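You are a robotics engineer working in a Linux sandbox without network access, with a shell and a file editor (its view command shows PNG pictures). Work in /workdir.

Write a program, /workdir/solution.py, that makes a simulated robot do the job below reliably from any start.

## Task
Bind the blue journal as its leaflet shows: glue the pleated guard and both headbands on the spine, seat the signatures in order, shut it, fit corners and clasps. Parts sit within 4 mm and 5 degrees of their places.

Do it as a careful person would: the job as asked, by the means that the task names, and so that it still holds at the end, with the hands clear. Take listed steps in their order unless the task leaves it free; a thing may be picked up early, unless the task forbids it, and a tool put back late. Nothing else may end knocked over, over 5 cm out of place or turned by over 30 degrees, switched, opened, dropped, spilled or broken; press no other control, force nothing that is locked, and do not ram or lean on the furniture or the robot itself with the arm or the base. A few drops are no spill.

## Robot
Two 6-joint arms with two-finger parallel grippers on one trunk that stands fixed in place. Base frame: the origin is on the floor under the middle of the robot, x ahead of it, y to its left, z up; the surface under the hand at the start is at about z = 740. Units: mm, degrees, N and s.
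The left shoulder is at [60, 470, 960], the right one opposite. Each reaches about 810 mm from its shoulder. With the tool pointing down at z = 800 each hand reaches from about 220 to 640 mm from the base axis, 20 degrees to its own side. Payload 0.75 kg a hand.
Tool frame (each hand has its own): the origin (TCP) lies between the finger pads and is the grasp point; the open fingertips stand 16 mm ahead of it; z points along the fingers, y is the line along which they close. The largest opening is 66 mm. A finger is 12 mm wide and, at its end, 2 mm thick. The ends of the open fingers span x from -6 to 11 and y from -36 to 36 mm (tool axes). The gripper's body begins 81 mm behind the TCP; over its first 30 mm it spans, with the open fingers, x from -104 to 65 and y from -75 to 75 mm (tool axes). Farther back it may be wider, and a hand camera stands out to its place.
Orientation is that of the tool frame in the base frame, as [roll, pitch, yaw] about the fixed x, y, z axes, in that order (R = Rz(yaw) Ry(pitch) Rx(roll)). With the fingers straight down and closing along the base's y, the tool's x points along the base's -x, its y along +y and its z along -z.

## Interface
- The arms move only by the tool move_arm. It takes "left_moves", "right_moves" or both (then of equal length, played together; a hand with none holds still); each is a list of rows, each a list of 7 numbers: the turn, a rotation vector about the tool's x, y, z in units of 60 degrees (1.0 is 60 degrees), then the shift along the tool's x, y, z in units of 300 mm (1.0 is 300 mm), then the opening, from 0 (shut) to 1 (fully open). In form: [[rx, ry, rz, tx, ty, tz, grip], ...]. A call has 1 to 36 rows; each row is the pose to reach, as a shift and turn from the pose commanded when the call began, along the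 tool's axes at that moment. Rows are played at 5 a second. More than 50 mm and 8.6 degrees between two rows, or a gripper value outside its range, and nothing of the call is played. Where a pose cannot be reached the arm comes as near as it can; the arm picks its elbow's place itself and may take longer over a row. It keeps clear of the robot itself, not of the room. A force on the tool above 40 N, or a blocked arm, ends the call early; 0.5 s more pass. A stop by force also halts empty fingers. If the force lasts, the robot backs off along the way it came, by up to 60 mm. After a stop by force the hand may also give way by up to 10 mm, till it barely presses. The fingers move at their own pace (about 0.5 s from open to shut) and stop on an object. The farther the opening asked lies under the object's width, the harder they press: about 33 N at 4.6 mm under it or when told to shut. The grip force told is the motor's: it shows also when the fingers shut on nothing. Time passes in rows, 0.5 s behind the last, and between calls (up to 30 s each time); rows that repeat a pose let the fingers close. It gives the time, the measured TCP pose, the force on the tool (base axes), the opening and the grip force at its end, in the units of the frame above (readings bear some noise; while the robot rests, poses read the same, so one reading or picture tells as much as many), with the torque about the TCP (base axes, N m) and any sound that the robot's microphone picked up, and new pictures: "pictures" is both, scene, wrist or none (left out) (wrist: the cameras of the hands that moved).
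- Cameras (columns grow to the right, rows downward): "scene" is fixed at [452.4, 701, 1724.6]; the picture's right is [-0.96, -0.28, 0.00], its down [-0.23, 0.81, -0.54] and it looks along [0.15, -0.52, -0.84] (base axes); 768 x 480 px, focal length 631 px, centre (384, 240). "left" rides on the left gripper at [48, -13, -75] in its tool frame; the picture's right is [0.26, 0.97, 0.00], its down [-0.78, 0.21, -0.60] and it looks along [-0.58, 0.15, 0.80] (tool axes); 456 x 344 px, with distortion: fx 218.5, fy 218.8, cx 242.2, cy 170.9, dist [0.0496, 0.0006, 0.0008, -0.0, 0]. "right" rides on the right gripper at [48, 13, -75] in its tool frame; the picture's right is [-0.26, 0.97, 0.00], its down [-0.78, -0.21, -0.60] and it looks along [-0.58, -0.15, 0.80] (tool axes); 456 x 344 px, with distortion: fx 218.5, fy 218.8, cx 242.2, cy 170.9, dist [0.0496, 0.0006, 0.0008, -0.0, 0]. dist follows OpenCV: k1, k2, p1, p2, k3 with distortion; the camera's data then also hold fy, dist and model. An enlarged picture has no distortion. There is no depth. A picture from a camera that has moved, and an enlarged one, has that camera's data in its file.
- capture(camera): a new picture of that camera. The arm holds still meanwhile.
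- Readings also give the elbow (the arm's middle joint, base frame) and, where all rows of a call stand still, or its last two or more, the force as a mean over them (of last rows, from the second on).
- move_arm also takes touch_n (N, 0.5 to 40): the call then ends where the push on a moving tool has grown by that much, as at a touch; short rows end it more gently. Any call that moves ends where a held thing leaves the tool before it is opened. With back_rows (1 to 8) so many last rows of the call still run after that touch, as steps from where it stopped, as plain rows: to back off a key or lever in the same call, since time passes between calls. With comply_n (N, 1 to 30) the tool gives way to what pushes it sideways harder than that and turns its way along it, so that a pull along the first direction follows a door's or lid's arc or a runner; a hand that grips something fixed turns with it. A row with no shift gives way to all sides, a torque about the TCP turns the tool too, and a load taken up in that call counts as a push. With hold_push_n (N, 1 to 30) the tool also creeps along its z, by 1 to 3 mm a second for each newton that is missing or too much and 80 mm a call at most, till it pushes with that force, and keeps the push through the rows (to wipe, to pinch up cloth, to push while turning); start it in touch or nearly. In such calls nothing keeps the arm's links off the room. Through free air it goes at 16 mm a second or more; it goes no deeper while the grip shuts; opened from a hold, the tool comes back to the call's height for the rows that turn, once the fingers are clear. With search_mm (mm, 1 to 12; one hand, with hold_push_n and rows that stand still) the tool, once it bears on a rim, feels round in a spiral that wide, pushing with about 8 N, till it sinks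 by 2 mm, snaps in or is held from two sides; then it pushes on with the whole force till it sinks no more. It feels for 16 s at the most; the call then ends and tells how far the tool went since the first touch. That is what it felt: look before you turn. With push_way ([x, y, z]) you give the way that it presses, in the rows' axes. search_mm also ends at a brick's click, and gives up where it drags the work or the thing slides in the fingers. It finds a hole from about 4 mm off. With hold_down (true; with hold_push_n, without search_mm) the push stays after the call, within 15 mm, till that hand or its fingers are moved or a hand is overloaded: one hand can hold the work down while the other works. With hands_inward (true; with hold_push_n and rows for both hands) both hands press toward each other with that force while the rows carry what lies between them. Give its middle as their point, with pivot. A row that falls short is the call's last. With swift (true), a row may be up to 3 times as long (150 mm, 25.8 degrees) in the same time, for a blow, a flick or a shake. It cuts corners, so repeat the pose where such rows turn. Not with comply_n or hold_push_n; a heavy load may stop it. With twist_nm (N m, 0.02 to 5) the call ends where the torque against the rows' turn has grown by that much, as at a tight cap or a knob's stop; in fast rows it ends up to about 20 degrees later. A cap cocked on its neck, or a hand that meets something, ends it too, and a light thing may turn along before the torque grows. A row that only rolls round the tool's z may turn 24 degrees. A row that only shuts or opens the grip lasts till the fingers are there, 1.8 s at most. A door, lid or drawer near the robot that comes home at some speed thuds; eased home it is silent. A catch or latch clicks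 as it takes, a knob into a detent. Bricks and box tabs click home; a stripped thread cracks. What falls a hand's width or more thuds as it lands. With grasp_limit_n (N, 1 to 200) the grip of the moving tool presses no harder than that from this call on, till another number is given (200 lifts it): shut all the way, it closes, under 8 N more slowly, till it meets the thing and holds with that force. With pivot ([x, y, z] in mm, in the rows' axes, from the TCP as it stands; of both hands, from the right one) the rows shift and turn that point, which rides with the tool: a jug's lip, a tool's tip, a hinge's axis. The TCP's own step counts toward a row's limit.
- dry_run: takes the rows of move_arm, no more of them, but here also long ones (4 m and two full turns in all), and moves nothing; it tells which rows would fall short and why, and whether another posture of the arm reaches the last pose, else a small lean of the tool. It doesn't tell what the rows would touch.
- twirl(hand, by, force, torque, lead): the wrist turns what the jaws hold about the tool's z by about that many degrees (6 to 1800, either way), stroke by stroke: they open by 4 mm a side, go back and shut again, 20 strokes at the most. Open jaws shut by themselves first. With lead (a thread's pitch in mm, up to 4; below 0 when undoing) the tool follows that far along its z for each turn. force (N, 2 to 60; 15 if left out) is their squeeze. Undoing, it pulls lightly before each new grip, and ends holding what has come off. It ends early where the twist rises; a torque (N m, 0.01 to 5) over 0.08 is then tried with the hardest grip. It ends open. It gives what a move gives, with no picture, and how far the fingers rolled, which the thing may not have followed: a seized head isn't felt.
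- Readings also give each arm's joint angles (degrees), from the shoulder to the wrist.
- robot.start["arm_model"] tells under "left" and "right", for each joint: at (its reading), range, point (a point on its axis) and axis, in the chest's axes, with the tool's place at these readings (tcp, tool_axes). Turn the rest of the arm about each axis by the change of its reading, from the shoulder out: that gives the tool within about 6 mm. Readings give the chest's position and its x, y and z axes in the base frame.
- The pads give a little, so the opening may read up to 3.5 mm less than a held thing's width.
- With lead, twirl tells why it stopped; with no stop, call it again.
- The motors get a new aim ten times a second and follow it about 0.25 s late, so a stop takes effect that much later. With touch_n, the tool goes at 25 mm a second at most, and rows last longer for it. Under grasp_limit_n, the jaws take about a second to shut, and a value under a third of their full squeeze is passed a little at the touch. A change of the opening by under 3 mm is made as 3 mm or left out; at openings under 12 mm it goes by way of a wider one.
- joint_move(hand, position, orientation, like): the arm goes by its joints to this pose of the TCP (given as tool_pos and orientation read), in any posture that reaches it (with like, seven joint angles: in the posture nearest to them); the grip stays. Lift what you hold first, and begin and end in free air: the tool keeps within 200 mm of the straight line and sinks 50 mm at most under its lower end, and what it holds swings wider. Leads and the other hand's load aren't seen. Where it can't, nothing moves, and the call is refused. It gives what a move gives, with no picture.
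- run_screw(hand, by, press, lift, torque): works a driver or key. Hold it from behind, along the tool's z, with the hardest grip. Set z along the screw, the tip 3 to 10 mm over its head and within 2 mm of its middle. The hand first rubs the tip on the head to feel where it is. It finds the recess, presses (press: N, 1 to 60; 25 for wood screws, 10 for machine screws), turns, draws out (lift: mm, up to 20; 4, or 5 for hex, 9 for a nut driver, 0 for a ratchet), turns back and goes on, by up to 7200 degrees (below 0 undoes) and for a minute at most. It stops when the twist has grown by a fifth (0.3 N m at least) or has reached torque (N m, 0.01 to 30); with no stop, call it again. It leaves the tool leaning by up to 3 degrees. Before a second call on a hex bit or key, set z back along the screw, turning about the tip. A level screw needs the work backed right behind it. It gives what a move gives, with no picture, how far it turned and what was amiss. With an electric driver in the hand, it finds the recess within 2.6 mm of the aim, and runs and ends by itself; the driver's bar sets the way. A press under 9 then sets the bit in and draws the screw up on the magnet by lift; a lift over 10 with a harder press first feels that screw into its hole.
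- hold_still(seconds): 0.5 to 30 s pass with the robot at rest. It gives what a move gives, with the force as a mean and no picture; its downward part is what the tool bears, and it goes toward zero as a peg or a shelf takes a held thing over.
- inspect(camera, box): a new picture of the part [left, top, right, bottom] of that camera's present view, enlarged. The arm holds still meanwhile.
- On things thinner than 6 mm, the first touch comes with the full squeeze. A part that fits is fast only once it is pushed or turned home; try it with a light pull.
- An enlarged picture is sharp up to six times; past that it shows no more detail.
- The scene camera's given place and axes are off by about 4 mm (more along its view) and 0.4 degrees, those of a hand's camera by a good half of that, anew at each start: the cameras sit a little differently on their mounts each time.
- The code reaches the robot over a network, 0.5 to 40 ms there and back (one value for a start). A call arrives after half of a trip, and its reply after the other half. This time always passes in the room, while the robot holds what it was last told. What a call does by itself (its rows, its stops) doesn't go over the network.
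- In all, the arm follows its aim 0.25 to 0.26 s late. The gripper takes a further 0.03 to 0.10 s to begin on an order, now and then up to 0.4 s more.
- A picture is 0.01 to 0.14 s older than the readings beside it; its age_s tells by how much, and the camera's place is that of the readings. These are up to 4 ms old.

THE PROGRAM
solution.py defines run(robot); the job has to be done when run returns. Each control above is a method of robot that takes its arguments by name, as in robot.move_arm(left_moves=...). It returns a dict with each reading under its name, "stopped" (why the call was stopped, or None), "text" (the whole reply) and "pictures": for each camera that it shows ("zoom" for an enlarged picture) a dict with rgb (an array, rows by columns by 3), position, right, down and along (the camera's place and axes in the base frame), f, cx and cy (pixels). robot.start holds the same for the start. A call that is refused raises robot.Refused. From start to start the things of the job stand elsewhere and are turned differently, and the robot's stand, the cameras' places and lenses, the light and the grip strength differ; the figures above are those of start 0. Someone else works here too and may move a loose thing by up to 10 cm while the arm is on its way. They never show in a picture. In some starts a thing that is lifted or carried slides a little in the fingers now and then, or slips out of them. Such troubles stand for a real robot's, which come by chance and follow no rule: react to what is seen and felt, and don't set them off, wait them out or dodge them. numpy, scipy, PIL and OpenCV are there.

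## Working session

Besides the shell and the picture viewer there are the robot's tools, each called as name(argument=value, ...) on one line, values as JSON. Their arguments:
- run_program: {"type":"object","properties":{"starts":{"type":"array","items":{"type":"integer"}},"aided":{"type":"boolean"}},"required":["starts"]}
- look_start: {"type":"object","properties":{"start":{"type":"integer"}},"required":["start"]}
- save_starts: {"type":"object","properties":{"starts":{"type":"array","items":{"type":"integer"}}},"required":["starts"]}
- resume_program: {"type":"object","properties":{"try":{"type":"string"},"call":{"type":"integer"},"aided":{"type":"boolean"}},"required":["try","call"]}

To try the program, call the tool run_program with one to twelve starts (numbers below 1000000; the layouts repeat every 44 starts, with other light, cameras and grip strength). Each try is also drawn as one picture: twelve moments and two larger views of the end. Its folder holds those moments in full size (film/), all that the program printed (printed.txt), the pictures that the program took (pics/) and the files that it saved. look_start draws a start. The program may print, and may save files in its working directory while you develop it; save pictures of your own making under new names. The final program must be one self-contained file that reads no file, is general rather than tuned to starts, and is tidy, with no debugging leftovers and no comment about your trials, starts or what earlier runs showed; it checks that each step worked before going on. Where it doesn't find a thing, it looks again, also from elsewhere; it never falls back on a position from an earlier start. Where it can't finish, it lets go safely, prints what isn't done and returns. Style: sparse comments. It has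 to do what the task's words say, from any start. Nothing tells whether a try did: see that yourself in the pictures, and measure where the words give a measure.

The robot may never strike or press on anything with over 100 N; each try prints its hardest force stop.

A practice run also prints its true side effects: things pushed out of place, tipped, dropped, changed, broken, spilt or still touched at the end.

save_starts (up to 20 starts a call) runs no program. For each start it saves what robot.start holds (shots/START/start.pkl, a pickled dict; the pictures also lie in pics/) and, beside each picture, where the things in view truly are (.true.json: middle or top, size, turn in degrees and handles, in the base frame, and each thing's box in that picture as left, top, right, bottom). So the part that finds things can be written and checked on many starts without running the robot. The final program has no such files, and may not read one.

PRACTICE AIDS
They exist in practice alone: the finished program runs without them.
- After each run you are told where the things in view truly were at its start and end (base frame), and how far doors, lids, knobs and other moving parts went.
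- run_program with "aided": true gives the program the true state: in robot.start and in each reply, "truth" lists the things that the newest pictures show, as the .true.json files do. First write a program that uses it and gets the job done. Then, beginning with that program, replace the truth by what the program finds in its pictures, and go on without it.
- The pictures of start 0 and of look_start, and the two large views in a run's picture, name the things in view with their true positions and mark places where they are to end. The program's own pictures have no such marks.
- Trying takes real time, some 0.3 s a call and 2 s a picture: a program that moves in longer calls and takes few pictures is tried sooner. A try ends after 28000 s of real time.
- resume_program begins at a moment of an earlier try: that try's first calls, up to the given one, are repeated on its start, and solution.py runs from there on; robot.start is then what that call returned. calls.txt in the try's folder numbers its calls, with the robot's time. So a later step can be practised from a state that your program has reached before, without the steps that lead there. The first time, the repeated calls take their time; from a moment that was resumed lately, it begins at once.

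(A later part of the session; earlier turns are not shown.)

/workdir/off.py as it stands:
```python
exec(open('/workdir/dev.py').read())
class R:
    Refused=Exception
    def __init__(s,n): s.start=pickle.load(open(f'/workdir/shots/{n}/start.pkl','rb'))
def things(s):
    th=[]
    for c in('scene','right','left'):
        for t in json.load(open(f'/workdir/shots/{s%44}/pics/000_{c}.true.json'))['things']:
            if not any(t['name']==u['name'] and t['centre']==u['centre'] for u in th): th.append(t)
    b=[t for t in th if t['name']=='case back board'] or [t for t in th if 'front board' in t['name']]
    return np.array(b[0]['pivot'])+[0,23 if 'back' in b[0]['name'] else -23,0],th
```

```bash
cd /workdir && cat src/i_job.py
```

```text
# ---------------------------------------------------------------- the job

BEADS = [((-65, 8), (65, 8)), ((-65, -8), (65, -8)), ((80.5, -12), (80.5, 12)), ((-80.5, -12), (-80.5, 12))]
HALF_TURN = pose(R=rot(180 * Z))
WORKING_REACH = 560
SHUT = 90.3


def amiss(part, goals):
    """How far a part is from the nearest of its goals, in mm and degrees."""
    return min(((np.linalg.norm(part.middle - apply(T, part.shape.middle)), np.linalg.norm(gap_between(part.T, T)[3:]))
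                for T in goals), key=sum)


class Job(Handler):
    def __init__(self, robot):
        super().__init__(robot)
        small = spread((0.7, 0.7, 0.3), 0.7)
        for y, (x, yaw) in product(STANDS, ((-140, 180), (-50, 0))):
            self.add('corner', CORNER, pose([x, y, 14], rot(yaw * Z)), small, spread(0.15, 0.3))
        self.bottle = self.add('glue bottle', BOTTLE, pose([*HOLDER, DECK + 12.3]), spread((0.7, 0.7, 0.3), (1, 1, 0.01)))
        self.signatures = [self.add(f'{colour} signature', SIGNATURES[colour], pose([-10, y, DECK]),
                                    spread((2, 0.6, 0.05), (3, 0.05, 0.4)), spread((0.4, 0.1, 0.02), (0.4, 0.01, 0.1)))
                           for colour, y in zip(ORDER, RACK)]
        self.home, self.upset, self.glued = None, False, set()
        self.fitted, self.flaws = {}, []

    def steps(self):
        steps = [('finding the binding board', self.begin), ('tidying the parts', partial(self.attempt, self.tidy, 3)),
                 ('laying out guard and headbands', self.lay_out), ('gluing', self.glue), ('the pleated guard', self.fit_guard)]
        steps += [('a headband', partial(self.fit_band, way)) for way in (1, -1)]
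        steps += [(f'the {colour} signature', partial(self.seat, k)) for k, colour in enumerate(ORDER)]
        steps += [(f'shutting the {cover.name}', partial(self.shut, hand, cover)) for hand, cover in zip(self.hands, self.covers)]
        steps += [('squaring the boards', partial(self.square, 0.9))]
        steps += [('a clasp', partial(self.fit_clasp, x)) for x in (32, -32)]
        steps += [('a corner', partial(self.fit_corner, cover, way)) for cover in self.covers for way in (1, -1)]
        return steps + [('the last check of the boards', partial(self.square, 1.2))]

    # -- getting ready

    def begin(self):
        for hand in self.hands:
            hand.find_mount()
        self.find_board(240, (-8, -4, 0, 4, 8))
        self.park()
        if not (self.find_board(8, (0,)) or self.find_board(300, range(-32, 33, 4))):
            raise Trouble('the binding board is not to be found')
        self.table.T = self.board.T
        self.read_rack(self.signatures)

    def tidy(self):
        """Parts that lie beside the binding board or over its edge go onto it before it is moved."""
        self.put_away()
        self.survey()
        for part in self.things():
            if part.shape in LOOSE and not self.settled(part):
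                self.rearrange(part, 16)

    def station(self, hand):
        """Slides the binding board to where the hand reaches the spine well."""
        if np.linalg.norm((self.board.p - shoulder(hand.side))[:2]) < WORKING_REACH + 22:
            return
        self.put_away()
        self.home = self.board.T if self.home is None else self.home
        x = max(self.table.p[0] - 115, 365)
        y = shoulder(1)[1] - np.sqrt(WORKING_REACH ** 2 - min(x - shoulder(1)[0], 480) ** 2)
        self.drag(pose([x, hand.side * y * (y > 20), LEVEL]))

    def spare(self, shape):
        """The parts of that kind that are not fitted yet; one that sits badly comes before the others."""
        parts = [part for part in self.of(shape) if part not in self.fitted.values()]
        return [part for part in parts if part.parent is self.spine] or parts

    def ready(self, shape, goals, count=1):
        """Plans, best first, to bring that many spare parts to one of the goals; awkward parts are laid down afresh."""
        for limit in (6, 9, np.inf, np.inf):
            self.need({shape} & set(LOOSE))
            plans = sorted(((self.plan(self.right, part, goals, yielding=self.covers * (shape is CLASP)), part) for part in self.spare(shape)),
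                           key=lambda option: option[0].cost)[:count]
            awkward = [part for plan, part in plans if plan.awkwardness >= limit]
            if plans and not awkward:
                return plans
            if shape in LOOSE and not any(self.rearrange(part) for part in awkward) and limit > 6:
                self.doubt(awkward[0])
        raise Trouble('there is no way to take the part')

    def band_goals(self, way, out=0):
        x = way * (81.5 + out) + 0.7 * sum(guard.local[0, 3] for guard in self.of(GUARD) if guard.parent is self.spine)
        return [self.spine.T @ pose(x * X) @ turn for turn in (np.eye(4), HALF_TURN)]

    def guard_goals(self):
        return [self.spine.T, self.spine.T @ HALF_TURN]

    def lay_out(self):
        """Makes sure that guard and headbands can go straight on once the glue is laid."""
        self.station(self.right)
        self.put_away()
        self.need(LOOSE)
        self.ready(GUARD, self.guard_goals())
        dummy = Body('guard', GUARD, parent=self.spine)
        self.obstacles.append(dummy)
        try:
            self.ready(BAND, self.band_goals(1, 0.5))
            self.ready(BAND, self.band_goals(-1, 0.5), 2)
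        finally:
            self.obstacles.remove(dummy)

    # -- the steps

    def put_away(self, but=None):
        """Puts back what the hands hold, unless it is of that kind."""
        for hand in self.hands:
            if hand.held and hand.held.shape is not but:
                self.set_down(hand, hand.held.origin, 40 if hand.held is self.bottle else 24)

    def fetch(self, shape, goals):
        """Gets a part of that kind into the right hand; gives the index of the goal that suits the grip."""
        hand = self.right
        self.station(hand)
        self.put_away(but=shape)
        if hand.held:
            k = int(np.argmax([hand.ease(goal @ inv(hand.held.local)) for goal in goals()]))
            T = goals()[k] @ inv(hand.held.local)
            if hand.ease(T) > 2 and self.room(hand, T, but=[hand.held] + self.covers, most=1) > -1:
                return k
            self.put_away()
        plan, part = self.ready(shape, goals())[0]
        self.take(hand, part, plan.grip, *((15, 50) if shape is BOTTLE else ()))
        return plan.goal

    def glue(self):
        hand = self.right
        turns = [rot(yaw * Z) for yaw in range(0, 360, 15)]
        if len(self.glued) < len(BEADS):
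            R = turns[self.fetch(BOTTLE, lambda: [self.spine.T @ pose([80, 0, 2], R) for R in turns])]
            eyes = self.bring(hand, lambda: self.spine.T @ pose([-60, 8, 0], R), 8)
            for height in (1.6, 0.7):
                for bead in BEADS:
                    if bead not in self.glued:
                        self.lay_bead(hand, R, *(np.r_[end, height] for end in bead))
                self.travel(hand, self.hover(hand, self.spine.T @ pose([0, -70, 0], R) @ inv(self.bottle.local), 45))
                view = self.see(eyes[::-1], self.bottle, [self.spine], [self.spine.corners, self.bottle.corners]).views[1]
                self.glued.update(bead for bead in BEADS if self.shows_glue(view, bead))
                if len(self.glued) == len(BEADS):
                    break
            else:
                self.flaws.append('the glue does not show everywhere')
            self.glued.update(BEADS)
        self.put_away()

    def lay_bead(self, hand, R, A, B):
        at = lambda p: self.spine.T @ pose(p, R) @ inv(self.bottle.local)
        self.travel(hand, at(A + 20 * Z))
        hand.settle(at(A + 6 * Z), 5 * unit(B - A) - 5 * Z, 0.8, 2)
        hand.step(at(A))
        for p in np.linspace(A, B, int(np.linalg.norm(B - A) / 20) + 2)[1:]:
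            hand.line(at(p), 3)
            hand.adapt(0.4)
        hand.shift(15 * Z)

    def shows_glue(self, view, bead):
        """Whether the picture ripples all along the bead, as it doesn't on bare paper."""
        def ripple(ends):
            A, B = (np.r_[end, 1] for end in ends)
            lines = np.linspace(A, B, int(2 * np.linalg.norm(B - A))) + np.outer([-1.5, 0, 1.5], np.cross(Z, unit(B - A)))[:, None]
            light = np.log(view.sample(view.project(apply(self.spine.T, lines))[0]).sum(-1) + 14)
            return np.abs(light - cv2.blur(light, (15, 1))).mean(0)

        along, bare = ripple(bead), np.median(ripple(((-65, -45), (65, -45))))
        pieces = [piece.mean() for piece in np.array_split(along, max(len(along) // 48, 1))]
        self.note('glue', None, pieces=1000 * np.array(pieces), bare=1000 * bare)
        return np.median(pieces) > 2.5 * bare + 0.001

    def fit(self, place, shape, goals, up, also=(), glued=False):
        """Fits a part of that kind at one of the goals, which are one and the same place turned about."""
        hand = self.right
        if place not in self.fitted:
            k = self.fetch(shape, goals)
            part = hand.held
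            self.bring(hand, lambda: goals()[k], up, also)
            T = goals()[k] @ inv(part.local)
            hand.step(above(T, max(up - 9, 0) if up > 22 else 2))
            if self.lower(hand, T) > 4 and not glued:
                hand.line(above(T, up), 6)
                raise Trouble(f'the {part.name} did not go on')
            self.fitted[place] = part
            self.release(hand, self.spine)
        part = self.fitted[place]
        eyes = self.watch(hand, apply(goals()[0], shape.middle), hand.meant)
        fit = self.look(eyes, [part, self.spine, *also], [part.corners])
        mm, degrees = amiss(part, goals())
        self.note('fitted', None, part=part, share=fit.share(part), mm=mm, degrees=degrees)
        if mm > 3.5 or degrees > 4.5 or fit.share(part) < 0.3:
            if glued:
                self.flaws.append(f'the {part.name} is not quite in its place')
            else:
                del self.fitted[place]
                if fit.share(part) < 0.3:
                    part.attach(self.board)
                    self.doubt(part)
                raise Trouble(f'the {part.name} does not sit right')

    def fit_guard(self):
        self.fit('guard', GUARD, self.guard_goals, 6, glued=True)
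        guard = self.fitted['guard']
        if abs(heading(guard.local)) > 90:
            guard.local = guard.local @ HALF_TURN
        guard.play = spread(0.03, 0.03)

    def fit_band(self, way):
        hand = self.right

        def goals():
            """As far in as the fingers clear the guard."""
            for out in (0, 0.5, 1, 1.5, 2) if hand.held else ():
                T = max((T @ inv(hand.held.local) for T in self.band_goals(way, out)), key=hand.ease)
                if out == 2 or self.room(hand, T, but=[hand.held], most=1) > 0.3:
                    return self.band_goals(way, out)
            return self.band_goals(way, 0.5)

        self.fit(('band', way), BAND, goals, 21, self.of(GUARD), glued=True)

    def fit_clasp(self, x):
        def goals():
            middle = np.mean([apply(cover.T, [0, 112.3, -2]) for cover in self.covers], 0)
            return [pose(middle, self.spine.R) @ pose(x * X) @ turn for turn in (np.eye(4), HALF_TURN)]

        self.fit(('clasp', x), CLASP, goals, 24, self.covers)

    def fit_corner(self, cover, way):
        turn = rot(-90 * X) @ rot(90 * (1 - way) * Z)
        self.fit((cover, way), CORNER, lambda: [cover.T @ pose([85 * way, 112, -2], turn)], 28, self.covers)

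    def seat(self, k):
        """One end goes into the pleat first and slides up to the guard's end wall; then the other end fits, too."""
        hand, signature, guard = self.left, self.signatures[k], self.fitted['guard']
        way = 1 if self.spine.local[0, 3] < 0 else -1
        slot = lambda x, z, tilt: guard.T @ pose([way * (73 + x), PITCH * (2 - k), z], rot(way * tilt * Y)) @ pose(-way * 73 * X)
        self.station(hand)
        if signature not in self.fitted:
            if hand.held is not signature:
                plan = self.plan(hand, signature, [slot(0, 6, 2)], lift=45)
                if plan.grip is None:
                    raise Trouble(f'there is no way to take the {signature.name}')
                self.take(hand, signature, plan.grip)
            for last in (False, False, True):
                self.bring(hand, lambda: slot(-3.5, 9.5, 3.5), 14, [guard] * (k == 0), np.array([0, 5.0, -6]))
                for waypoint in ((-3.5, 9.5, 3.5), (1, 9.5, 3.5), (1, 8, 0), (0.5, 5, 0)):
                    hand.step(slot(*waypoint) @ inv(signature.local))
                    blocked = hand.tool.p[2] - hand.meant[2, 3] > 4
                    if blocked:
                        break
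                self.note('seat', None, part=signature, miss=gap_between(signature.T, slot(0, 4.3, 0)))
                if not blocked:
                    break
                hand.shift(25 * Z, 6)
                if last:
                    raise Trouble(f'the {signature.name} does not go in')
            self.fitted[signature] = signature
            self.release(hand, guard)
            signature.cov = spread(1, (3, 1, 1))
        eyes = self.watch(hand, signature.middle, hand.meant)
        fit = self.look(eyes, [signature, self.spine], [signature.corners])
        signature.cov = spread(1.2, (2, 0.5, 0.5))
        mm, degrees = amiss(signature, [slot(0, 4.3, 0)])
        self.note('seated', None, part=signature, share=fit.share(signature), mm=mm, degrees=degrees, d=gap_between(signature.T, slot(0, 4.3, 0)))
        if mm > 4 or degrees > 5 or fit.share(signature) < 0.3:
            del self.fitted[signature]
            raise Trouble(f'the {signature.name} does not sit right')

    def hinge(self, cover):
        return pose(R=rot(180 * self.covers.index(cover) * Z)) @ pose(23 * Y)

    def angle(self, cover):
        return rotvec((inv(self.hinge(cover)) @ cover.local)[:3, :3])[0]

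    def shut(self, hand, cover):
        """The lower finger of the open hand goes under the board's edge as a ramp and lifts it round."""
        def at(angle, manner, back=0, under=0):
            x, yaw, slope, roll = manner
            R = rot(yaw * hand.side * Z) @ rot(slope * X) @ np.c_[-X, -Z, -Y] @ rot(roll * Z)
            tip = np.array([PINCH[0], -33 * np.sign(R[2, 1]), 16])
            p = rot(angle * X) @ [x * hand.side, 112 if angle < slope else 94, -4] + 18 * R[:, 2] * (angle < slope)
            return self.spine.T @ self.hinge(cover) @ pose(p - R @ tip - back * R[:, 2] - under * Z, R)

        def cost(manner):
            ease = min(hand.ease(at(angle, manner)) for angle in (0, 30, 60, 90))
            room = min(self.room(hand, at(first, manner, back, 3), 66) for back in (0, 15, 30))
            return 80 / max(ease, 0.01) + 3 / max(room, 0.01) + abs(manner[0]) / 30 + manner[1] / 20

        self.station(hand)
        first = min(max(self.angle(cover), 0), 80)
        manner = min(product((0, -20, -50, 20), (0, 15), (35, 40, 45), (0, 180)), key=cost)
        self.note('shut', None, manner=manner, cost=cost(manner))
        if self.apart(hand, at(90, manner)) < APART:
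            self.travel(hand.mate, self.parking(hand.mate))
        hand.jaws(66)
        self.travel(hand, above(at(first, manner, 35, 3), 30))
        if self.measure_angle(hand, cover) < first - 5 or first + 5 < self.angle(cover) < 80:
            raise Trouble(f'the {cover.name} has swung')
        hand.settle(at(first, manner, 30, 3), tries=2)
        hand.line(at(first, manner, 0, 3), 5)
        out = self.spine.R[:, 1] * hand.side
        for angles in np.array_split(np.linspace(first, 90, int((90 - first) / 2.5) + 2), 3):
            hand.follow([hand.joints_for(at(angle, manner)) for angle in angles])
        hand.step(at(SHUT + 0.3, manner))
        hand.shift(25 * out, 4)
        hand.shift(30 * Z)
        cover.local = self.hinge(cover) @ pose(R=rot(89 * X))
        cover.cov = 4 * cover.play
        if self.measure_angle(hand, cover) < 86:
            raise Trouble(f'the {cover.name} is not upright')

    def square(self, tolerance):
        """Looks at the journal from its end; a board that leans is set upright between the fingers."""
        hand = self.right
        self.station(hand)
        for last in (False, False, True):
            T = self.viewpoint(hand, apply(self.spine.T, [-85, 0, 50]), 190, 45, 0)
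            if T is None:
                raise Trouble('the end of the journal cannot be seen')
            self.travel(hand, T)
            for body in [self.spine] + self.covers:
                body.cov = body.cov + 3 * body.play
            self.look([hand], [self.spine] + self.covers, [apply(self.spine.T, box((-85, -60), 35, (-6, 116)))])
            self.note('square', None, angles=[self.angle(cover) for cover in self.covers])
            leaning = [cover for cover in self.covers if abs(self.angle(cover) - SHUT) > tolerance]
            if not leaning or last:
                break
            for cover in leaning:
                self.set_upright(hand, cover)
        if min(map(self.angle, self.covers)) < 88:
            raise Trouble('the boards do not stay upright')

    def set_upright(self, hand, cover):
        upright = self.hinge(cover) @ pose(R=rot(SHUT * X))
        plan = self.plan(hand, cover, [self.spine.T @ upright], [Hold((x, 108, -2), Z, 4, abs(x) / 20) for x in (0, 8, -8)])
        if plan.grip is None:
            raise Trouble(f'there is no way to take the {cover.name}')
        hand.jaws(plan.grip.opening)
        self.travel(hand, self.hover(hand, cover.T @ plan.grip.pose, 35))
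        self.look([hand], [cover])
        T = self.spine.T @ upright @ plan.grip.pose
        hand.settle(above(between(T, cover.T @ plan.grip.pose, 0.5), 12), tries=2)
        hand.step(between(T, cover.T @ plan.grip.pose, 0.5))
        hand.step(T)
        hand.jaws(4.5)
        hand.jaws(12)
        hand.shift(30 * Z, 8)
        cover.local = upright

    def measure_angle(self, hand, cover):
        fit = self.look([hand], [cover, self.spine], [cover.corners])
        options = [(fit.share(cover), cover.local)]
        for angle in range(0, 96, 4) if fit.share(cover) < 0.45 else ():
            cover.local = self.hinge(cover) @ pose(R=rot(angle * X))
            prior = cover.T, 9 * turned(cover.play, self.spine.R)
            options.append((refine(fit.views, [cover], self.everything(), {cover: prior}).share() - 0.1, cover.local))
        cover.local = max(options, key=lambda option: option[0])[1]
        self.note('cover', None, share=fit.share(cover), angle=self.angle(cover))
        return self.angle(cover)

    # -- when things go wrong, and at the end

    def withdraw(self, hand):
        """Up and away from the bench, wherever things may now be."""
        if hand.dropped:
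            part, hand.held = hand.held, None
            part.attach(self.board)
            part.local, part.cov, part.play = part.origin, spread(2, 3), spread(0.3, 0.4)
            self.doubt(part)
        if not hand.held and hand.grip == 0:
            hand.relax()
            hand.jaws(hand.gap + 7)
        hand.step(hand.tool.T)
        if self.bottom(hand, hand.tool.T) < self.top() + 20:
            hand.line(self.hover(hand, hand.meant, 45), 8)
            hand.line(self.raised(hand, hand.meant, self.top() + 25), 18)

    def recover(self):
        for hand in self.hands:
            self.withdraw(hand)
        self.park()
        before = self.board.T
        if not (self.find_board(130, range(-21, 22, 3)) or self.find_board(300, range(-32, 33, 4))):
            raise Trouble('the binding board is not to be found')
        if np.abs(gap_between(self.board.T, before)).max() > 5:
            self.unsettle()
        self.upset = False

    def attempt(self, step, tries=5):
        for _ in range(tries):
            try:
                if self.upset:
                    self.recover()
                step()
                return True
            except (Trouble, self.robot.Refused, np.linalg.LinAlgError) as trouble:
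                print(f'Trouble: {trouble}')
                self.upset = True
        return False

    def slide_back(self):
        self.put_away()
        if self.home is not None and np.abs(gap_between(self.home, self.board.T)).max() > 15:
            self.drag(self.home)

    def work(self):
        steps, undone = self.steps(), []
        for k, (_, step) in enumerate(steps):
            if not self.attempt(step):
                undone = [name for name, _ in steps[k:]]
                break
        if not self.attempt(self.slide_back, 3):
            undone.append('putting things back')
        self.attempt(self.park, 2)
        undone += self.flaws
        print('Not done: ' + '; '.join(undone) if undone else 'The journal is bound.')


def run(robot):
    Job(robot).work()
```

```bash
cd /workdir && cat dbg.py rep.py lp lg show.py ed.py x.py; ls runs | tail -20
```

```text
import pickle, time, io, traceback, os
np.set_printoptions(precision=2,suppress=True,linewidth=190)
LOG=[];TAG=[''];_f=open('log.txt','w');_print=print
def print(*a):
    _print(*a,file=_f,flush=True)
    if str(a[0]).startswith(('Not done','The journal')): _print(*a)
def jpg(rgb,q=93): return cv2.imencode('.jpg',rgb,[1,q])[1]
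def overlay(v,edges):
    im=cv2.resize(v.rgb,None,fx=1.5,fy=1.5,interpolation=cv2.INTER_CUBIC) if v.size[0]<600 else v.rgb.copy();S=im.shape[1]/v.size[0]
    for e in edges:
        if e.view is v:
            for (a,b),w in zip(v.project(e.points())[0],e.match(1.0)[1]): cv2.circle(im,(int(((a+.5)*S-.5)*16),int(((b+.5)*S-.5)*16)),16,(0,255,0) if w>.5 else (255,0,255),-1,cv2.LINE_AA,4)
    return im
def keep(name,v,b,edges=None,**k):
    LOG.append(dict(name=f'{len(LOG)}:{TAG[0]}:{name}',pic=dict(jpg=jpg(v.rgb),f=v.f,cx=v.centre[0]+.5,cy=v.centre[1]+.5),cam=v.camera.T.copy(),shown=jpg(overlay(v,edges),80) if edges else None,world=[(x.name,x.T.copy()) for x in b.everything()],**k))
def dump(): pickle.dump(LOG,open('log.pkl','wb'))
def f6(d): return '['+' '.join(f'{a:.1f}' for a in d)+']'
def fmt(x): return x if isinstance(x,str) else f6(x) if np.ndim(x) else f'{x:.2f}'
def brief(b,p):
    T=inv(b.board.T)@p.T
    return f"{p.name} {f6(apply(T,p.shape.middle))} y{np.degrees(np.arctan2(T[1,1],T[0,1]))%180:.0f} T{np.degrees(np.arccos(min(T[2,2],1))):.0f}"
def _note(self,kind,v,hand=None,**k):
    if kind=='locate':
        if k['share']<.62 or np.abs(k['d'][:3]).max()>5: print('  loc',len(LOG),hand.name,round(k['share'],2),int(k['n']),f6(k['d']))
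        if k['share']<=.5: keep('lost',v,self)
    elif kind=='look':
        keep(kind,v,self,k['fit'].edges)
        if k['last']: print(f'  look{len(LOG)-1}',round(k['fit'].share(),2),*[f"| {f.name} {k['fit'].share(f):.2f} {f6(gap_between(f.local,k['was'][f]))}" if isinstance(f,Body) else '| tool '+f6(gap_between(f.T,T)) for f,(T,c) in k['priors'].items()])
    elif kind in('lead','second'):
        es=outline([v],[k['part']],self.things());[e.measure(4) for e in es];keep(kind,v,self,es,spot=k['spot']);print(' ',kind,len(LOG)-1,f"{k['score']:.2f}",f6(k['spot'][:2]),brief(self,k['part']))
    else:
        p=k.pop('part',None)
        if p:
            k['what']=p.name.split()[-1]
            near=[t for t in LATEST if p.name.split()[-1] in t['name'] and np.linalg.norm(t['centre']-p.middle)<25]
            if near:
                t=min(near,key=lambda t:np.linalg.norm(t['centre']-p.middle));k['est']=f"{f6(p.middle)}{f6(rotvec(p.R@rot(-heading(p.T)*Z))[:2])}";k['true']=f"{f6(t['centre'])}y{t['yaw']:.0f}T{t['tilt']}"
        print(' ',kind,*[f'{a}={fmt(x)}' for a,x in k.items()],*(['true',[TRUE[n]['now'] for n in sorted(TRUE)[::-1]]] if TRUE and int(TAG[0])>11 and kind in('cover','square','fitted') else []))
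        if v is not None: keep(kind,v,self)
Bench.note=_note
def alltruth(robot):
    out=[]
    for c in('scene','left','right'):
        for t in robot.capture(camera=c).get('truth',[]):
            if not any(t['name']==u['name'] and np.abs(np.subtract(t['centre'],u['centre'])).max()<2 for u in out): out.append(t)
    return out
TRUE={};LATEST=[];DRAG=[0];_drag=Job.drag
def _dragging(b,g):
    DRAG[0]=1
    try: _drag(b,g)
    finally: DRAG[0]=0;TRUE.clear()
Job.drag=_dragging
class Proxy:
    def __init__(s,robot,n=0): s.r=robot;s.n=n;s.start=robot.start;s.Refused=robot.Refused
    def __getattr__(s,k):
        f=getattr(s.r,k)
        def g(**a):
            try: out=f(**a)
            except s.Refused as e: print('  >> REFUSED',k,str(e)[:200]);raise
            s.n+=1
            if out.get('truth'): LATEST[:]=out['truth']
            for t in out.get('truth',[]):
                if 'pivot' in t:
                    o=TRUE.get(t['name']);TRUE[t['name']]=t
                    if o and t['name']=='case front board' and np.abs(np.subtract(o['pivot'],t['pivot'])).max()>4 and not DRAG[0]: print('  >> CASE MOVED',s.n,k,o['pivot'],t['pivot'])
            extra=[x for x in out['text'].split('\n') if x and not x.startswith(('left','right','chest','clock','picture','zoom','stops so far'))] if k in('move_arm','joint_move','hold_still') else []
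            if extra or out.get('stopped'): print('  >>',s.n,k,out.get('stopped') or '',' / '.join(extra)[:200])
            return out
        return g
def _shapes():
    d={k:v for k,v in globals().items() if isinstance(v,Shape)};d.update({'s'+k:v for k,v in SIGNATURES.items()});d.update(f0=FINGERS[0],f1=FINGERS[1]);return d
def save(b,name,**extra):
    names={id(v):k for k,v in _shapes().items()};names[id(b.robot)]='robot';f=io.BytesIO()
    class P(pickle.Pickler):
        def persistent_id(s,o):
            if isinstance(o,type) and o.__name__ in globals() and globals()[o.__name__] is o and o.__module__==Frame.__module__: return 'class:'+o.__name__
            return names.get(id(o))
    st={k:v for k,v in b.robot.start.items() if k!='truth'};st['pictures']={c:{**p,'rgb':np.zeros(p['rgb'].shape[:2]+(0,))} for c,p in st['pictures'].items()}
    for h in b.hands: h.reply={k:v for k,v in h.reply.items() if k not in('pictures','truth')}
    P(f).dump((b.__dict__,st,b.robot.n,extra));open(f'ck_{name}.pkl','wb').write(f.getvalue())
def load(robot,path):
    p=Proxy(robot);d=_shapes();d['robot']=p
    class U(pickle.Unpickler):
        def persistent_load(s,k): return globals()[k[6:]] if k.startswith('class:') else d[k]
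    b=object.__new__(Job);b.__dict__,p.start,p.n,extra=U(open('/workdir/runs/'+path,'rb')).load();b.left.read(robot.start) if 'left_tool_pos' in robot.start else 0;return b
_steps=Job.steps;FIRST=[0];LAST=[99]
def _logged(b):
    def wrap(k,name,step):
        def go():
            TAG[0]=str(k);save(b,f'{k}_{b.robot.n}');print(f"== {k} {name} call {b.robot.n} clock {b.left.reply['clock']:.0f} cpu {time.process_time():.0f}")
            try: step()
            except Trouble as e: print('  at',' < '.join(f'{x.name}:{x.lineno}' for x in traceback.extract_tb(e.__traceback__)[:0:-1][:6]));keep('trouble',b.scene_view(),b);raise
            if k==1: print('  parts',*[brief(b,p)+';' for p in b.parts if p.shape in LOOSE])
        return go
    return [(n,wrap(k,n,s)) for k,(n,s) in enumerate(_steps(b))][FIRST[0]:LAST[0]+1]
Job.steps=_logged
def verdict(b):
    """true end state relative to the case"""
    T=alltruth(b.robot);pickle.dump(T,open('truth.pkl','wb'))
    for t in T: print('  T',t['name'],t['centre'],t.get('yaw'),t.get('tilt'),t.get('now',''))
def finish(b):
    try:
        b.work();print(f"== end clock {b.left.reply['clock']:.0f} cpu {time.process_time():.0f}")
        keep('end',b.scene_view(apply(b.spine.T,box(90,40,(0,120)))),b)
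        if AIDED[0]: verdict(b)
    except Exception: print(traceback.format_exc());raise
    finally: dump()
AIDED=[0]
def run(robot):
    AIDED[0]='truth' in robot.start
    finish(Job(Proxy(robot)))
# offline replay of logged views
import pickle,glob,sys,time
exec(open('/workdir/dev.py').read())
def getlog(s):
    d=s if '/' in str(s) else sorted(glob.glob(f'/workdir/runs/*_start{s}'))[-1]
    return pickle.load(open(d+'/log.pkl','rb'))
def getview(l):
    p=l['pic'];return View(dict(rgb=cv2.imdecode(p['jpg'],1),f=p['f'],cx=p['cx'],cy=p['cy']),Frame(l['cam']))
SH={'table':TABLE,'binding board':BOARD,'case':SPINE,'front board':FRONT,'back board':BACK,'corner':CORNER,'glue bottle':BOTTLE,'pleated guard':GUARD,'headband':BAND,'clasp':CLASP,'arm':LIMB,**{f'{c} signature':s for c,s in SIGNATURES.items()}}
def getbench(l,skip=()):
    b=object.__new__(Job);W=[];nf=0;npalm=0
    for n,T in l['world']:
        if n=='finger': s=FINGERS[nf%2];nf+=1
        elif n=='palm': s=palm_shape((1,-1)[npalm]);npalm+=1
        else: s=SH[n]
        if n not in skip: W.append(Body(n,s,T))
    b.table,b.board,b.spine=W[:3];b.covers=W[3:5];b.everything=lambda:W;b.parts=[];b.W=W
    for x in W[2:]: x.attach(b.board)
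    return b
def brief(b,p):
    T=inv(b.board.T)@p.T
    return f"{np.round(apply(T,p.shape.middle),1)} y{np.degrees(np.arctan2(T[1,1],T[0,1]))%180:.0f} T{np.degrees(np.arccos(min(T[2,2],1))):.0f}"
def overlay(v,edges):
    im=cv2.resize(v.rgb,None,fx=1.5,fy=1.5,interpolation=cv2.INTER_CUBIC);S=1.5
    for e in edges:
        if e.view is v:
            for (a,b),w in zip(v.project(e.points())[0],e.match(1.0)[1]): cv2.circle(im,(int(((a+.5)*S-.5)*16),int(((b+.5)*S-.5)*16)),16,(0,255,0) if w>.5 else (255,0,255),-1,cv2.LINE_AA,4)
    return im
#!/bin/bash
# compact story of a log: lp START FROM TO
./lg $1 '==|Trouble|>>|plan|take|lower|fitted|lead|second|parts|drag|seat|square|STRAY' 400 "$2" "$3" | grep -v 'changed by as much' | sed -E 's/ call ([0-9]+) clock/ c\1 t/; s/what=//; s/pleated guard/guard/g; s/headband/band/g; s/ n=[0-9]+//; s/cost=([0-9]+)[.0-9]* awk=([0-9]+)[.0-9]* slants=/c\1 a\2 /; s/ open=[0-9.]+//; s/([0-9])\.0\b/\1/g; s/ at=//; s/end=\[[^]]*\] //; s/lower miss=\[[^]]*\]/lower/; s/^  //' | cut -c1-${4:-130} | awk '{ if ($1=="plan") printf "%s; ", substr($0,6); else print }'
#!/bin/bash
# lg START [grep-regex] [width] [from-regex] [to-regex]: the newest log of that start
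d=$(ls -d /workdir/runs/*_start$1 | tail -1); sed -n "/${4:-.}/,/${5:-ZZZZ}/p" $d/log.txt | grep -vE '^  >> [0-9]+ [a-z_]+  stops so far' | sed -E 's/ ?\(the readings are from.*//; s/; the commanded pose.*//; s/-0\.0/0/g; s/([ [])0\.0/\10/g; s/\.00\b//g' | grep -E "${2:-.}" | cut -c1-${3:-200}
import sys,pickle,glob,re
exec(open('/workdir/dev.py').read())
d=sys.argv[1] if '/' in sys.argv[1] else sorted(glob.glob(f'/workdir/runs/*_start{sys.argv[1]}'))[-1]
raw=sys.argv[2].startswith('!')
L=[l for l in pickle.load(open(d+'/log.pkl','rb')) if re.search(sys.argv[2].lstrip('!'),l['name'])]
a=sys.argv[4].split(':') if len(sys.argv)>4 else ['','']
L=L[slice(*[int(x) if x else None for x in a])];cols=int(sys.argv[3]) if len(sys.argv)>3 else 3
ims=[];w=min(1300//cols,650)
for l in L:
    im=cv2.imdecode(l['pic']['jpg'] if raw or l.get('shown') is None else l['shown'],1);im=cv2.resize(im,(w,int(w*im.shape[0]/im.shape[1])),interpolation=cv2.INTER_AREA);cv2.putText(im,l['name'],(3,14),0,.5,(0,0,0),3);cv2.putText(im,l['name'],(3,14),0,.5,(255,255,0),1);ims.append(im)
sheet(ims,cols);print(d,len(ims))
def sub(p,*pairs):
    p='/workdir/src/'+p if '/' not in p else p
    s=open(p).read()
    for a,b in pairs:
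        assert s.count(a)==1,(p,a,s.count(a))
        s=s.replace(a,b)
    open(p,'w').write(s)
def cut(p,a,b,new):
    p='/workdir/src/'+p if '/' not in p else p
    s=open(p).read();i=s.index(a);j=s.index(b,i) if b else len(s)
    open(p,'w').write(s[:i]+new+s[j:])
LAST[0]=6
032_start16
032_start17
032_start2
032_start25
032_start28
032_start31
032_start4
033_start13
033_start3
034_start1
034_start14
034_start17
034_start2
034_start4
034_start9
035_start14
036_start14
036_start17
036_start2
036_start9
```

```bash
cd /workdir && ./lp 14 '== 1 ' '== 3 ' 150
```

```text
== 1 tidying the parts c19 t 14 cpu 4
lead 3 0.78 [25.7 -185.2] guard [22 -185.1 -16.4] y92 T0
lead 4 0.52 [-35.8 -406.5] band [-37.3 -406.7 -26.1] y146 T144
lead 5 0.30 [209.5 -286.8] clasp [218 -265.8 -26.1] y141 T90
second 7 0.51 [-37.3 -406.7] band [-37.5 -405.7 -25.2] y147 T124
lead 9 0.69 [-120.6 -369.7] band [-121 -368.3 -18] y6 T0
lead 10 0.70 [-144.1 -203.4] clasp [-145.6 -200.2 -14.2] y85 T0
lead 11 0.62 [-93 -200.3] clasp [-95.6 -200.5 -14.2] y94 T0
band; band; parts guard [22 -185.1 -16.4] y92 T0; band [-37.5 -405.7 -25.2] y147 T124; clasp [-145.6 -200.2 -14.2] y85 T0; band [-121 -368.3 -18] y6 T0; clasp [-9
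== 2 laying out guard and bands c36 t 37 cpu 15
drag miss=[0.3 -1 0 0 0 -0.2] p=[365.3 -1 774]
lead 19 0.56 [36.6 -396.5] band [41.3 -397.7 -29.7] y179 T93
second 21 0.58 [41.3 -397.7] band [44.1 -395.6 -28.2] y180 T99
guard c2 a1 [5 5][0 0 9]; band c9 a4 [20 20][4 0 13]; band; band c6 a3 [25 25][-2 0 10]; band; band; band; band; band; band; band; band c6 a3 [25 25][-2 0 10]; band; band; band; band; band; band; band; lead 23 0.58 [36.6 -396.1] band [42.2 -398 -30.8] y180 T93
second 25 0.47 [42.2 -398] band [43.3 -398.1 -25.3] y180 T91
band c6 a3 [25 25][-2 0 10]; band; band; band c5 a3 [13.7 15][-4.5 0 10]; STRAYED band was=0.44 now=0.63
>> 98 joint_move stopped (right hand): the force on the tool passed its limit at 40 N
at check:749 < send:733 < step:812 < settle:822 < reach_for:1424 < take:1405
Trouble: the right arm was stopped: stopped (right hand): the force on the tool passed its limit at 40 N
== 2 laying out guard and bands c111 t 197 cpu 73
lead 30 0.45 [37.2 -396.1] band [40.6 -396.3 -25.5] y2 T55
second 32 0.57 [40.6 -396.3] band [43.5 -395.5 -27.7] y179 T101
guard c2 a1 [5 5][0 0 9]; band c9 a4 [20 20][4 0 13]; band; band c6 a3 [25 25][-2 0 10]; band; band; band; band; band; band; band; band c6 a3 [25 25][-2 0 10]; band; band; band; band; band; band; band; lead 34 0.58 [37.3 -395.9] band [42.6 -398.1 -31] y180 T93
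second 36 0.47 [42.6 -398.1] band [43.3 -398.1 -25.4] y0 T92
band c6 a3 [25 25][-2 0 10]; band; band; band c5 a3 [13.2 15][-4.5 0 10]; at reach_for:1427 < take:1405 < rearrange:1521 < <genexpr>:1655 < ready:1655 < lay_out:1676
Trouble: the band has to be taken in another way
== 2 laying out guard and bands c151 t 307 cpu 134
lead 43 0.57 [37 -396.2] band [39.9 -396 -26.9] y180 T117
second 45 0.55 [39.9 -396] band [43.3 -395.9 -27] y180 T109
guard c2 a1 [5 5][0 0 9]; band c9 a4 [20 20][4 0 13]; band; band c6 a3 [25 25][-2 0 10]; band; band; band; band; band; band; band; band c6 a3 [25 25][-2 0 10]; band; band; band; band; band; band; band; lead 47 0.56 [36.9 -396.3] band [39.3 -396.5 -27.1] y179 T116
second 49 0.59 [39.3 -396.5] band [43.4 -395.7 -27.6] y180 T102
band c6 a3 [25 25][-2 0 10]; band; band; band; band; band; band; band; lead 51 0.56 [37 -396.5] band [40.9 -397.4 -28.7] y179 T93
second 53 0.48 [40.9 -397.4] band [43.4 -398 -28.9] y179 T83
band c6 a3 [25 25][-2 0 10]; band; band c8 a4 [43 40][-4.5 0 10]; take gap=34.60 band est=[407.6 -399 745][77.6 0.2] true=[406 -398 744]y0T90
lower band est=[384.4 -269.8 756][0 0] true=[380 -267 757]y31T15
STRAYED band was=0.08 now=0.43
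Trouble: there is no way to take the part
== 2 laying out guard and bands c217 t 460 cpu 198
guard c2 a1 [5 5][0 0 9]; band c9 a4 [20 20][4 0 13]; band c9 a1 [20.1 20][4 0 13]; band c6 a3 [25 25][-2 0 10]; band c3 a1 [10.1 10][-2 0 10]; == 3 gluing c217 t 460 cpu 206
```

```bash
cd /workdir && ./lp 9 '== 1 ' '== 3 ' 150; cat t21.py; python3 t21.py | head -40
```

```text
== 1 tidying the parts c19 t 14 cpu 4
lead 3 0.70 [24.5 -183.8] guard [24.5 -186.3 -16.4] y92 T0
lead 4 0.65 [7.7 -319.7] band [6 -319.7 -18] y90 T0
lead 5 0.70 [134.8 -262.3] band [140.4 -264.6 -26.1] y50 T127
lead 6 0.32 [214.2 -286.3] clasp [209.2 -266.5 -22.1] y134 T0
second 8 0.58 [140.4 -264.6] band [139.1 -263.1 -28.2] y54 T121
lead 10 0.69 [-144 -207.5] clasp [-144.7 -199.9 -14.2] y85 T0
lead 11 0.36 [177.8 -273.2] clasp [165.3 -284.9 -22.2] y119 T0
second 13 0.26 [165.3 -284.9] clasp [166 -285.7 -26.1] y112 T90
lead 17 0.86 [-94.1 -193.1] clasp [-94.9 -199.9 -14.2] y94 T0
band; band; parts band [139.1 -263.1 -28.2] y54 T121; guard [24.5 -186.3 -16.4] y92 T0; band [6 -319.7 -18] y90 T0; clasp [-144.7 -199.9 -14.2] y85 T0; clasp [-94
== 2 laying out guard and bands c47 t 60 cpu 19
drag miss=[0.1 1.5 0 0 0 0.1] p=[365.1 1.5 774]
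lead 28 0.58 [225.1 -147.7] band [229.8 -141.6 -30] y54 T90
lead 29 0.49 [158.5 -356] band [139.4 -360.9 -25.3] y179 T140
second 32 0.63 [229.8 -141.6] band [229.6 -142.2 -29.9] y54 T90
guard c2 a1 [5 5][0 0 9]; band c10 a6 [10 10][4 0 13]; band; band c2 a1 [15 15][0 0 11]; take gap=6.80 band est=[372.7 -317.7 756][0 0] true=[368 -324 756]y90T0
lower band est=[373.6 -270.2 756.2][-0.6 0.2] true=[371 -276 756]y90T1
band c9 a3 [10 10][-4 0 10]; band; band c4 a1 [0 0][4 0 10]; band; band; band c6 a4 [20 20][-4.5 0 8]; take gap=14.30 band est=[595.6 -140.7 744.1][52.1 73.3] true=[592 -147 744]y-126T90
lower band est=[466.7 -258.2 754.9][0.4 -90.1] true=[463 -264 753]y90T91
band c4 a1 [0 0][4 0 10]; band; band c16 a12 [55 35][-4.5 0 10]; take gap=34.80 band est=[466.3 -258.1 752][1 -90] true=[464 -264 753]y90T90
lower band est=[465.8 -257.8 756.8][0.2 0] true=[463 -264 756]y60T1
band c4 a1 [0 0][4 0 10]; band c5 a3 [25 25][2 0 10]; == 3 gluing c207 t 295 cpu 65
import json,glob,numpy as np
for s in range(32):
    T={}
    th=[]
    for c in('scene','right','left'):
        for t in json.load(open(f'shots/{s}/pics/000_{c}.true.json'))['things']:
            if not any(t['name']==u['name'] and t['centre']==u['centre'] for u in th): th.append(t)
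    b=[t for t in th if t['name']=='case back board'] or [t for t in th if 'front board' in t['name']]
    c=np.array(b[0]['pivot'])+[0,23 if 'back' in b[0]['name'] else -23,0]
    o=[]
    for t in th:
        if 'yaw' not in t: continue
        p=np.array(t['centre'])-c;n=t['name']
        d=f"({p[0]:.0f},{p[1]:.0f},{p[2]:.0f} y{t['yaw']:.0f}"+(f" T{t['tilt']}" if t['tilt'] else '')+')'
        if 'guard' in n and (np.hypot(p[0]-25,p[1]+185)>2 or t['tilt']): o.append('G'+d)
        if 'headband' in n: o.append('h'+d)
        if 'clasp' in n and (min(np.hypot(p[0]-x,p[1]+200) for x in(-95,-145))>2 or t['tilt']): o.append('CLASP'+d)
        if 'corner' in n and (min(np.hypot(p[0]-x,p[1]-y) for x in(-61,-129) for y in(-285,-345))>2 or t['tilt']): o.append('CORNER'+d)
        if 'signature' in n and (abs(p[0]+10)>1 or t['tilt'] or dict(red=274,yellow=198,green=350,blue=236,purple=312)[n.split()[0]]!=round(p[1])): o.append(n[:3]+d)
        if 'journal' in n and (np.abs(p[:2]).max()>.5 or t['yaw']!=-90): o.append('CASE'+d)
    print(s,c[:2],' '.join(o))
0 [502.  65.] G(54,-179,-17 y-103) h(-51,-311,-18 y173) h(2,-361,-18 y102)
1 [502.  65.] h(-30,-401,-21 y83 T17) h(9,-400,-21 y-99 T18)
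2 [502.  15.] G(-166,-76,-17 y-177 T21) h(128,-297,-20 y166 T22) h(8,-249,-18 y59)
3 [552.  15.] G(39,-179,-17 y102) h(-27,-378,-18 y-160) h(19,-260,-18 y-46)
4 [502. 115.] h(-3,-300,-18 y135) h(32,-256,-18 y-148) CLASP(-157,-218,-18 y-27 T8)
5 [452. 115.] G(-158,63,-17 y-1) h(-7,-340,-18 y7) h(119,-308,-18 y67)
6 [452.  65.] h(96,-278,-18 y36) h(144,-295,-26 y102)
7 [502.  65.] h(73,-376,-18 y160) h(28,-270,-18 y-174)
8 [452. 115.] h(-21,-385,-18 y-143) h(116,-310,-18 y-4)
9 [452. 115.] h(142,-263,-30 y-126 T90) h(7,-319,-18 y90)
10 [452. 115.] h(-1,-274,-18 y-160) h(134,-305,-21 y25 T17)
11 [552. 115.] h(141,-311,-30 y122 T90) h(12,-329,-18 y137)
12 [452.  65.] h(36,-257,-18 y-76) h(1,-371,-18 y-116)
13 [452. 115.] h(-12,-320,-18 y-107) h(-83,-249,-18 y-173)
14 [452. 115.] h(-120,-368,-18 y-174) h(-33,-410,-30 y-33 T90)
15 [502. 115.] G(111,-175,-17 y87) h(78,-271,-18 y-108) h(41,-386,-18 y-112) CLASP(-44,-211,-14 y118)
16 [552. 115.] h(135,-271,-22 y-19 T16) h(136,-319,-22 y-31 T15)
17 [502.  15.] G(-140,-48,-17 y166) h(-158,-316,-18 y-161) h(125,-251,-19 y180 T27) CLASP(28,-193,-14 y164)
18 [552. 115.] h(138,-278,-22 y176 T14) h(39,-406,-30 y152 T90)
19 [452. 115.] h(1,-404,-30 y-166 T90) h(54,-263,-18 y163)
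20 [502. 165.] h(-9,-250,-18 y-171) h(140,-318,-30 y64 T90)
21 [452. 115.] h(-176,-331,-22 y163 T15) h(-63,-372,-18 y-4)
22 [452. 165.] h(20,-255,-18 y-84) h(-11,-366,-18 y-176)
23 [552.  65.] G(16,-179,-17 y104) h(-75,-373,-18 y21) h(-25,-383,-18 y99)
24 [552.  15.] h(133,-314,-21 y-175 T17) h(-30,-256,-18 y158)
25 [502.  65.] G(-177,-38,-20 y2 T13) h(-38,-375,-18 y-146) h(-13,-265,-18 y-9) CLASP(-13,-198,-14 y-102) CLASP(-101,-196,-14 y155)
26 [452. 115.] h(118,-277,-18 y-80) h(-11,-325,-18 y55) CLASP(-155,-217,-18 y135 T8)
27 [502. 115.] h(-13,-256,-18 y-107) h(16,-317,-18 y-97)
28 [552.  15.] G(128,-165,-18 y175 T16) h(148,-296,-26 y-92) CLASP(-86,-203,-14 y104)
29 [452. 115.] h(-3,-330,-18 y102) h(-94,-315,-18 y-98)
30 [452. 115.] G(65,-166,-17 y-88) h(-56,-257,-18 y-23)
31 [502.  65.] h(-172,-396,-30 y-50 T90) h(-6,-399,-21 y98 T19)
```

```bash
cd /workdir && cat dev.py t43.py t31.py; python3 show.py 14 '!:(lead|second)' 4 0:12
```

```text
import glob,pickle,time,json,sys
for f in sorted(glob.glob('/workdir/src/[a-y]_*.py')): exec(compile(open(f).read(),f,'exec'))
from PIL import Image
np.set_printoptions(precision=2,suppress=True,linewidth=170)
def campose(p): return pose(p['position'],Rotation.from_matrix(np.array([p['right'],p['down'],p['along']]).T).as_matrix())
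def draw(view,bodies,world=None,S=2,fit=None):
    im=cv2.resize(view.rgb,None,fx=S,fy=S,interpolation=cv2.INTER_CUBIC)
    for e in outline([view],bodies,world or bodies,most=600):
        e.measure(4);t=e.match(1.0)[1]
        for (u,v),w in zip(e.uv,t): cv2.circle(im,(int(((u+.5)*S-.5)*16),int(((v+.5)*S-.5)*16)),14,(0,255,0) if w>.5 else (255,0,255),-1,cv2.LINE_AA,4)
    return im
def sheet(ims,cols=2,out='/workdir/v/m.png',scale=1):
    if scale!=1: ims=[cv2.resize(i,None,fx=scale,fy=scale,interpolation=cv2.INTER_AREA) for i in ims]
    w=max(i.shape[1] for i in ims);h=max(i.shape[0] for i in ims)
    M=np.zeros((h*((len(ims)+cols-1)//cols),w*min(cols,len(ims)),3),np.uint8)
    for k,i in enumerate(ims): M[k//cols*h:k//cols*h+i.shape[0],k%cols*w:k%cols*w+i.shape[1]]=i
    Image.fromarray(M).save(out)
def toolpose(r,h): return pose(r[h+'_tool_pos'],Rotation.from_euler('xyz',r[h+'_orientation'],degrees=True).as_matrix())
def plot(rows,out='/workdir/v/m.png',W=1400,H=170):
    M=np.full((H*len(rows),W,3),255,np.uint8)
    for r,ser in enumerate(rows):
        lo=min(np.min(s) for s in ser);hi=max(np.max(s) for s in ser)+1e-9
        yy=lambda v:int(r*H+H-8-(v-lo)/(hi-lo)*(H-16))
        st=10**np.floor(np.log10(hi-lo));st=st/2 if (hi-lo)/st<3 else st
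        for g in np.arange(np.ceil(lo/st)*st,hi,st): cv2.line(M,(40,yy(g)),(W,yy(g)),(220,220,220));cv2.putText(M,f'{g:.3g}',(0,yy(g)+4),0,.35,(0,0,0))
        for s,c in zip(ser,[(0,0,0),(255,0,0),(0,150,0),(0,0,255),(200,0,200),(0,180,180)]):
            P=np.array([(int(40+i*(W-50)/max(len(s)-1,1)),yy(v)) for i,v in enumerate(s)],np.int32)
            cv2.polylines(M,[P],False,c,1,cv2.LINE_AA)
            for p in P: cv2.circle(M,tuple(p.tolist()),2,c,-1)
        cv2.line(M,(0,r*H),(W,r*H),(0,0,0))
    Image.fromarray(M).save(out)
exec(open('rep.py').read())
ims=[]
for s,idx in eval(sys.argv[1]):
    L=getlog(s);b=getbench(L[idx]);band=b.W[-1];V=[getview(L[k]) for k in(idx-2,idx)]
    T0=band.T;res=[]
    for a in range(-12,13,3):
        band.T=nudge(T0@pose([0,0,12]),np.r_[0,0,0,a*Y])@pose([0,0,-12]);r=carry(band.p-band.middle)
        f=refine(V,[band],b.W,{band:(band.T,r@spread(1,(.3,.01,.3))@r.T)},widths=(4,2,1.2));res.append((a,f.share(),band.T))
    print(s,idx,' '.join(f'{a}:{x:.2f}' for a,x,_ in res))
    band.T=T0;f=refine(V,[band],b.W,{band:(T0,spread(1e-3,1e-3))})
    for v in V:
        im=overlay(v,f.edges);uv=(v.project(band.middle)[0]*1.5).astype(int);h=int(v.f/v.project(band.middle)[1]*1.5*(26 if v is V[0] else 17))
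        im=cv2.getRectSubPix(im,(2*h,2*h),tuple(map(float,uv)));ims.append(cv2.resize(im,(325,325),interpolation=cv2.INTER_CUBIC))
sheet(ims,4)
# offline plan feasibility on all shown layouts (no robot)
exec(open('/workdir/off.py').read())
class J(Job):
    def survey(s,shapes=LOOSE):
        for p in s.gone:
            if p.shape in shapes or 1:
                T=inv(s.board.T)@p.was;m=apply(T,p.shape.middle)
                R=T[:3,:3] if abs(T[2,2])<.5 else rot(heading(T)*Z)
                p.local=s.resting(p.shape,m,R);s.parts.append(p);s.out.append('refind')
        s.gone=[]
    def lose(s,p): s.parts.remove(p);p.was=p.T;s.gone.append(p)
    def drag(s,goal):
        rides=[p for p in s.parts if p.shape in LOOSE and p.corners[:,2].min()>LEVEL+DECK-1.5]
        s.unsettle();s.board.T=goal;s.out.append('drag')
        for p in rides: p.was=p.T
    def take(s,h,p,g,*a): s.cur=p;s.h=h
    def set_down(s,h,local,up=10): s.cur.local=local;s.out.append(f"{h.name[0]}:{s.cur.name[:4]}({s.last:.0f}){'' if local[2,2]>.9 else 'side'}")
    def see(s,*a,**k): pass
    def note(s,kind,v,hand=None,**k):
        if kind=='plan': s.last=k.get('cost',99);s.plans.append((k['what'][:4],round(s.last,1)))
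for n in map(int,sys.argv[1:]):
    c,th=things(n);b=J(R(n));b.gone=[];b.out=[];b.plans=[];b.board.T=b.table.T=pose(c);t0=time.time()
    for t in th:
        for key,sh in(('guard',GUARD),('headband',BAND),('clasp',CLASP)):
            if key in t['name']:
                R0=rot((t['yaw']+90)*Z)
                b.add(LOOSE[sh][0],sh,b.resting(sh,np.array(t['centre'])-c,R0@ON_SIDE if t.get('tilt',0)>60 else R0),FLAT)
    try:
        b.tidy();b.station(b.right);b.survey();b.need=lambda sh:b.survey();b.plans=[];b.lay_out();k=[p for p in b.plans]
        b.plans=[];b.ready(CLASP,[b.spine.T@pose([32,0,112])@t for t in(np.eye(4),HALF_TURN)],2)
        print(n,*b.out,'|',*[f'{a}{c}' for a,c in k[-5:]+b.plans[-2:]],f'{time.time()-t0:.0f}s')
    except Trouble as e: print(n,*b.out,'FAIL',e,b.plans)
/workdir/runs/036_start14 12
```

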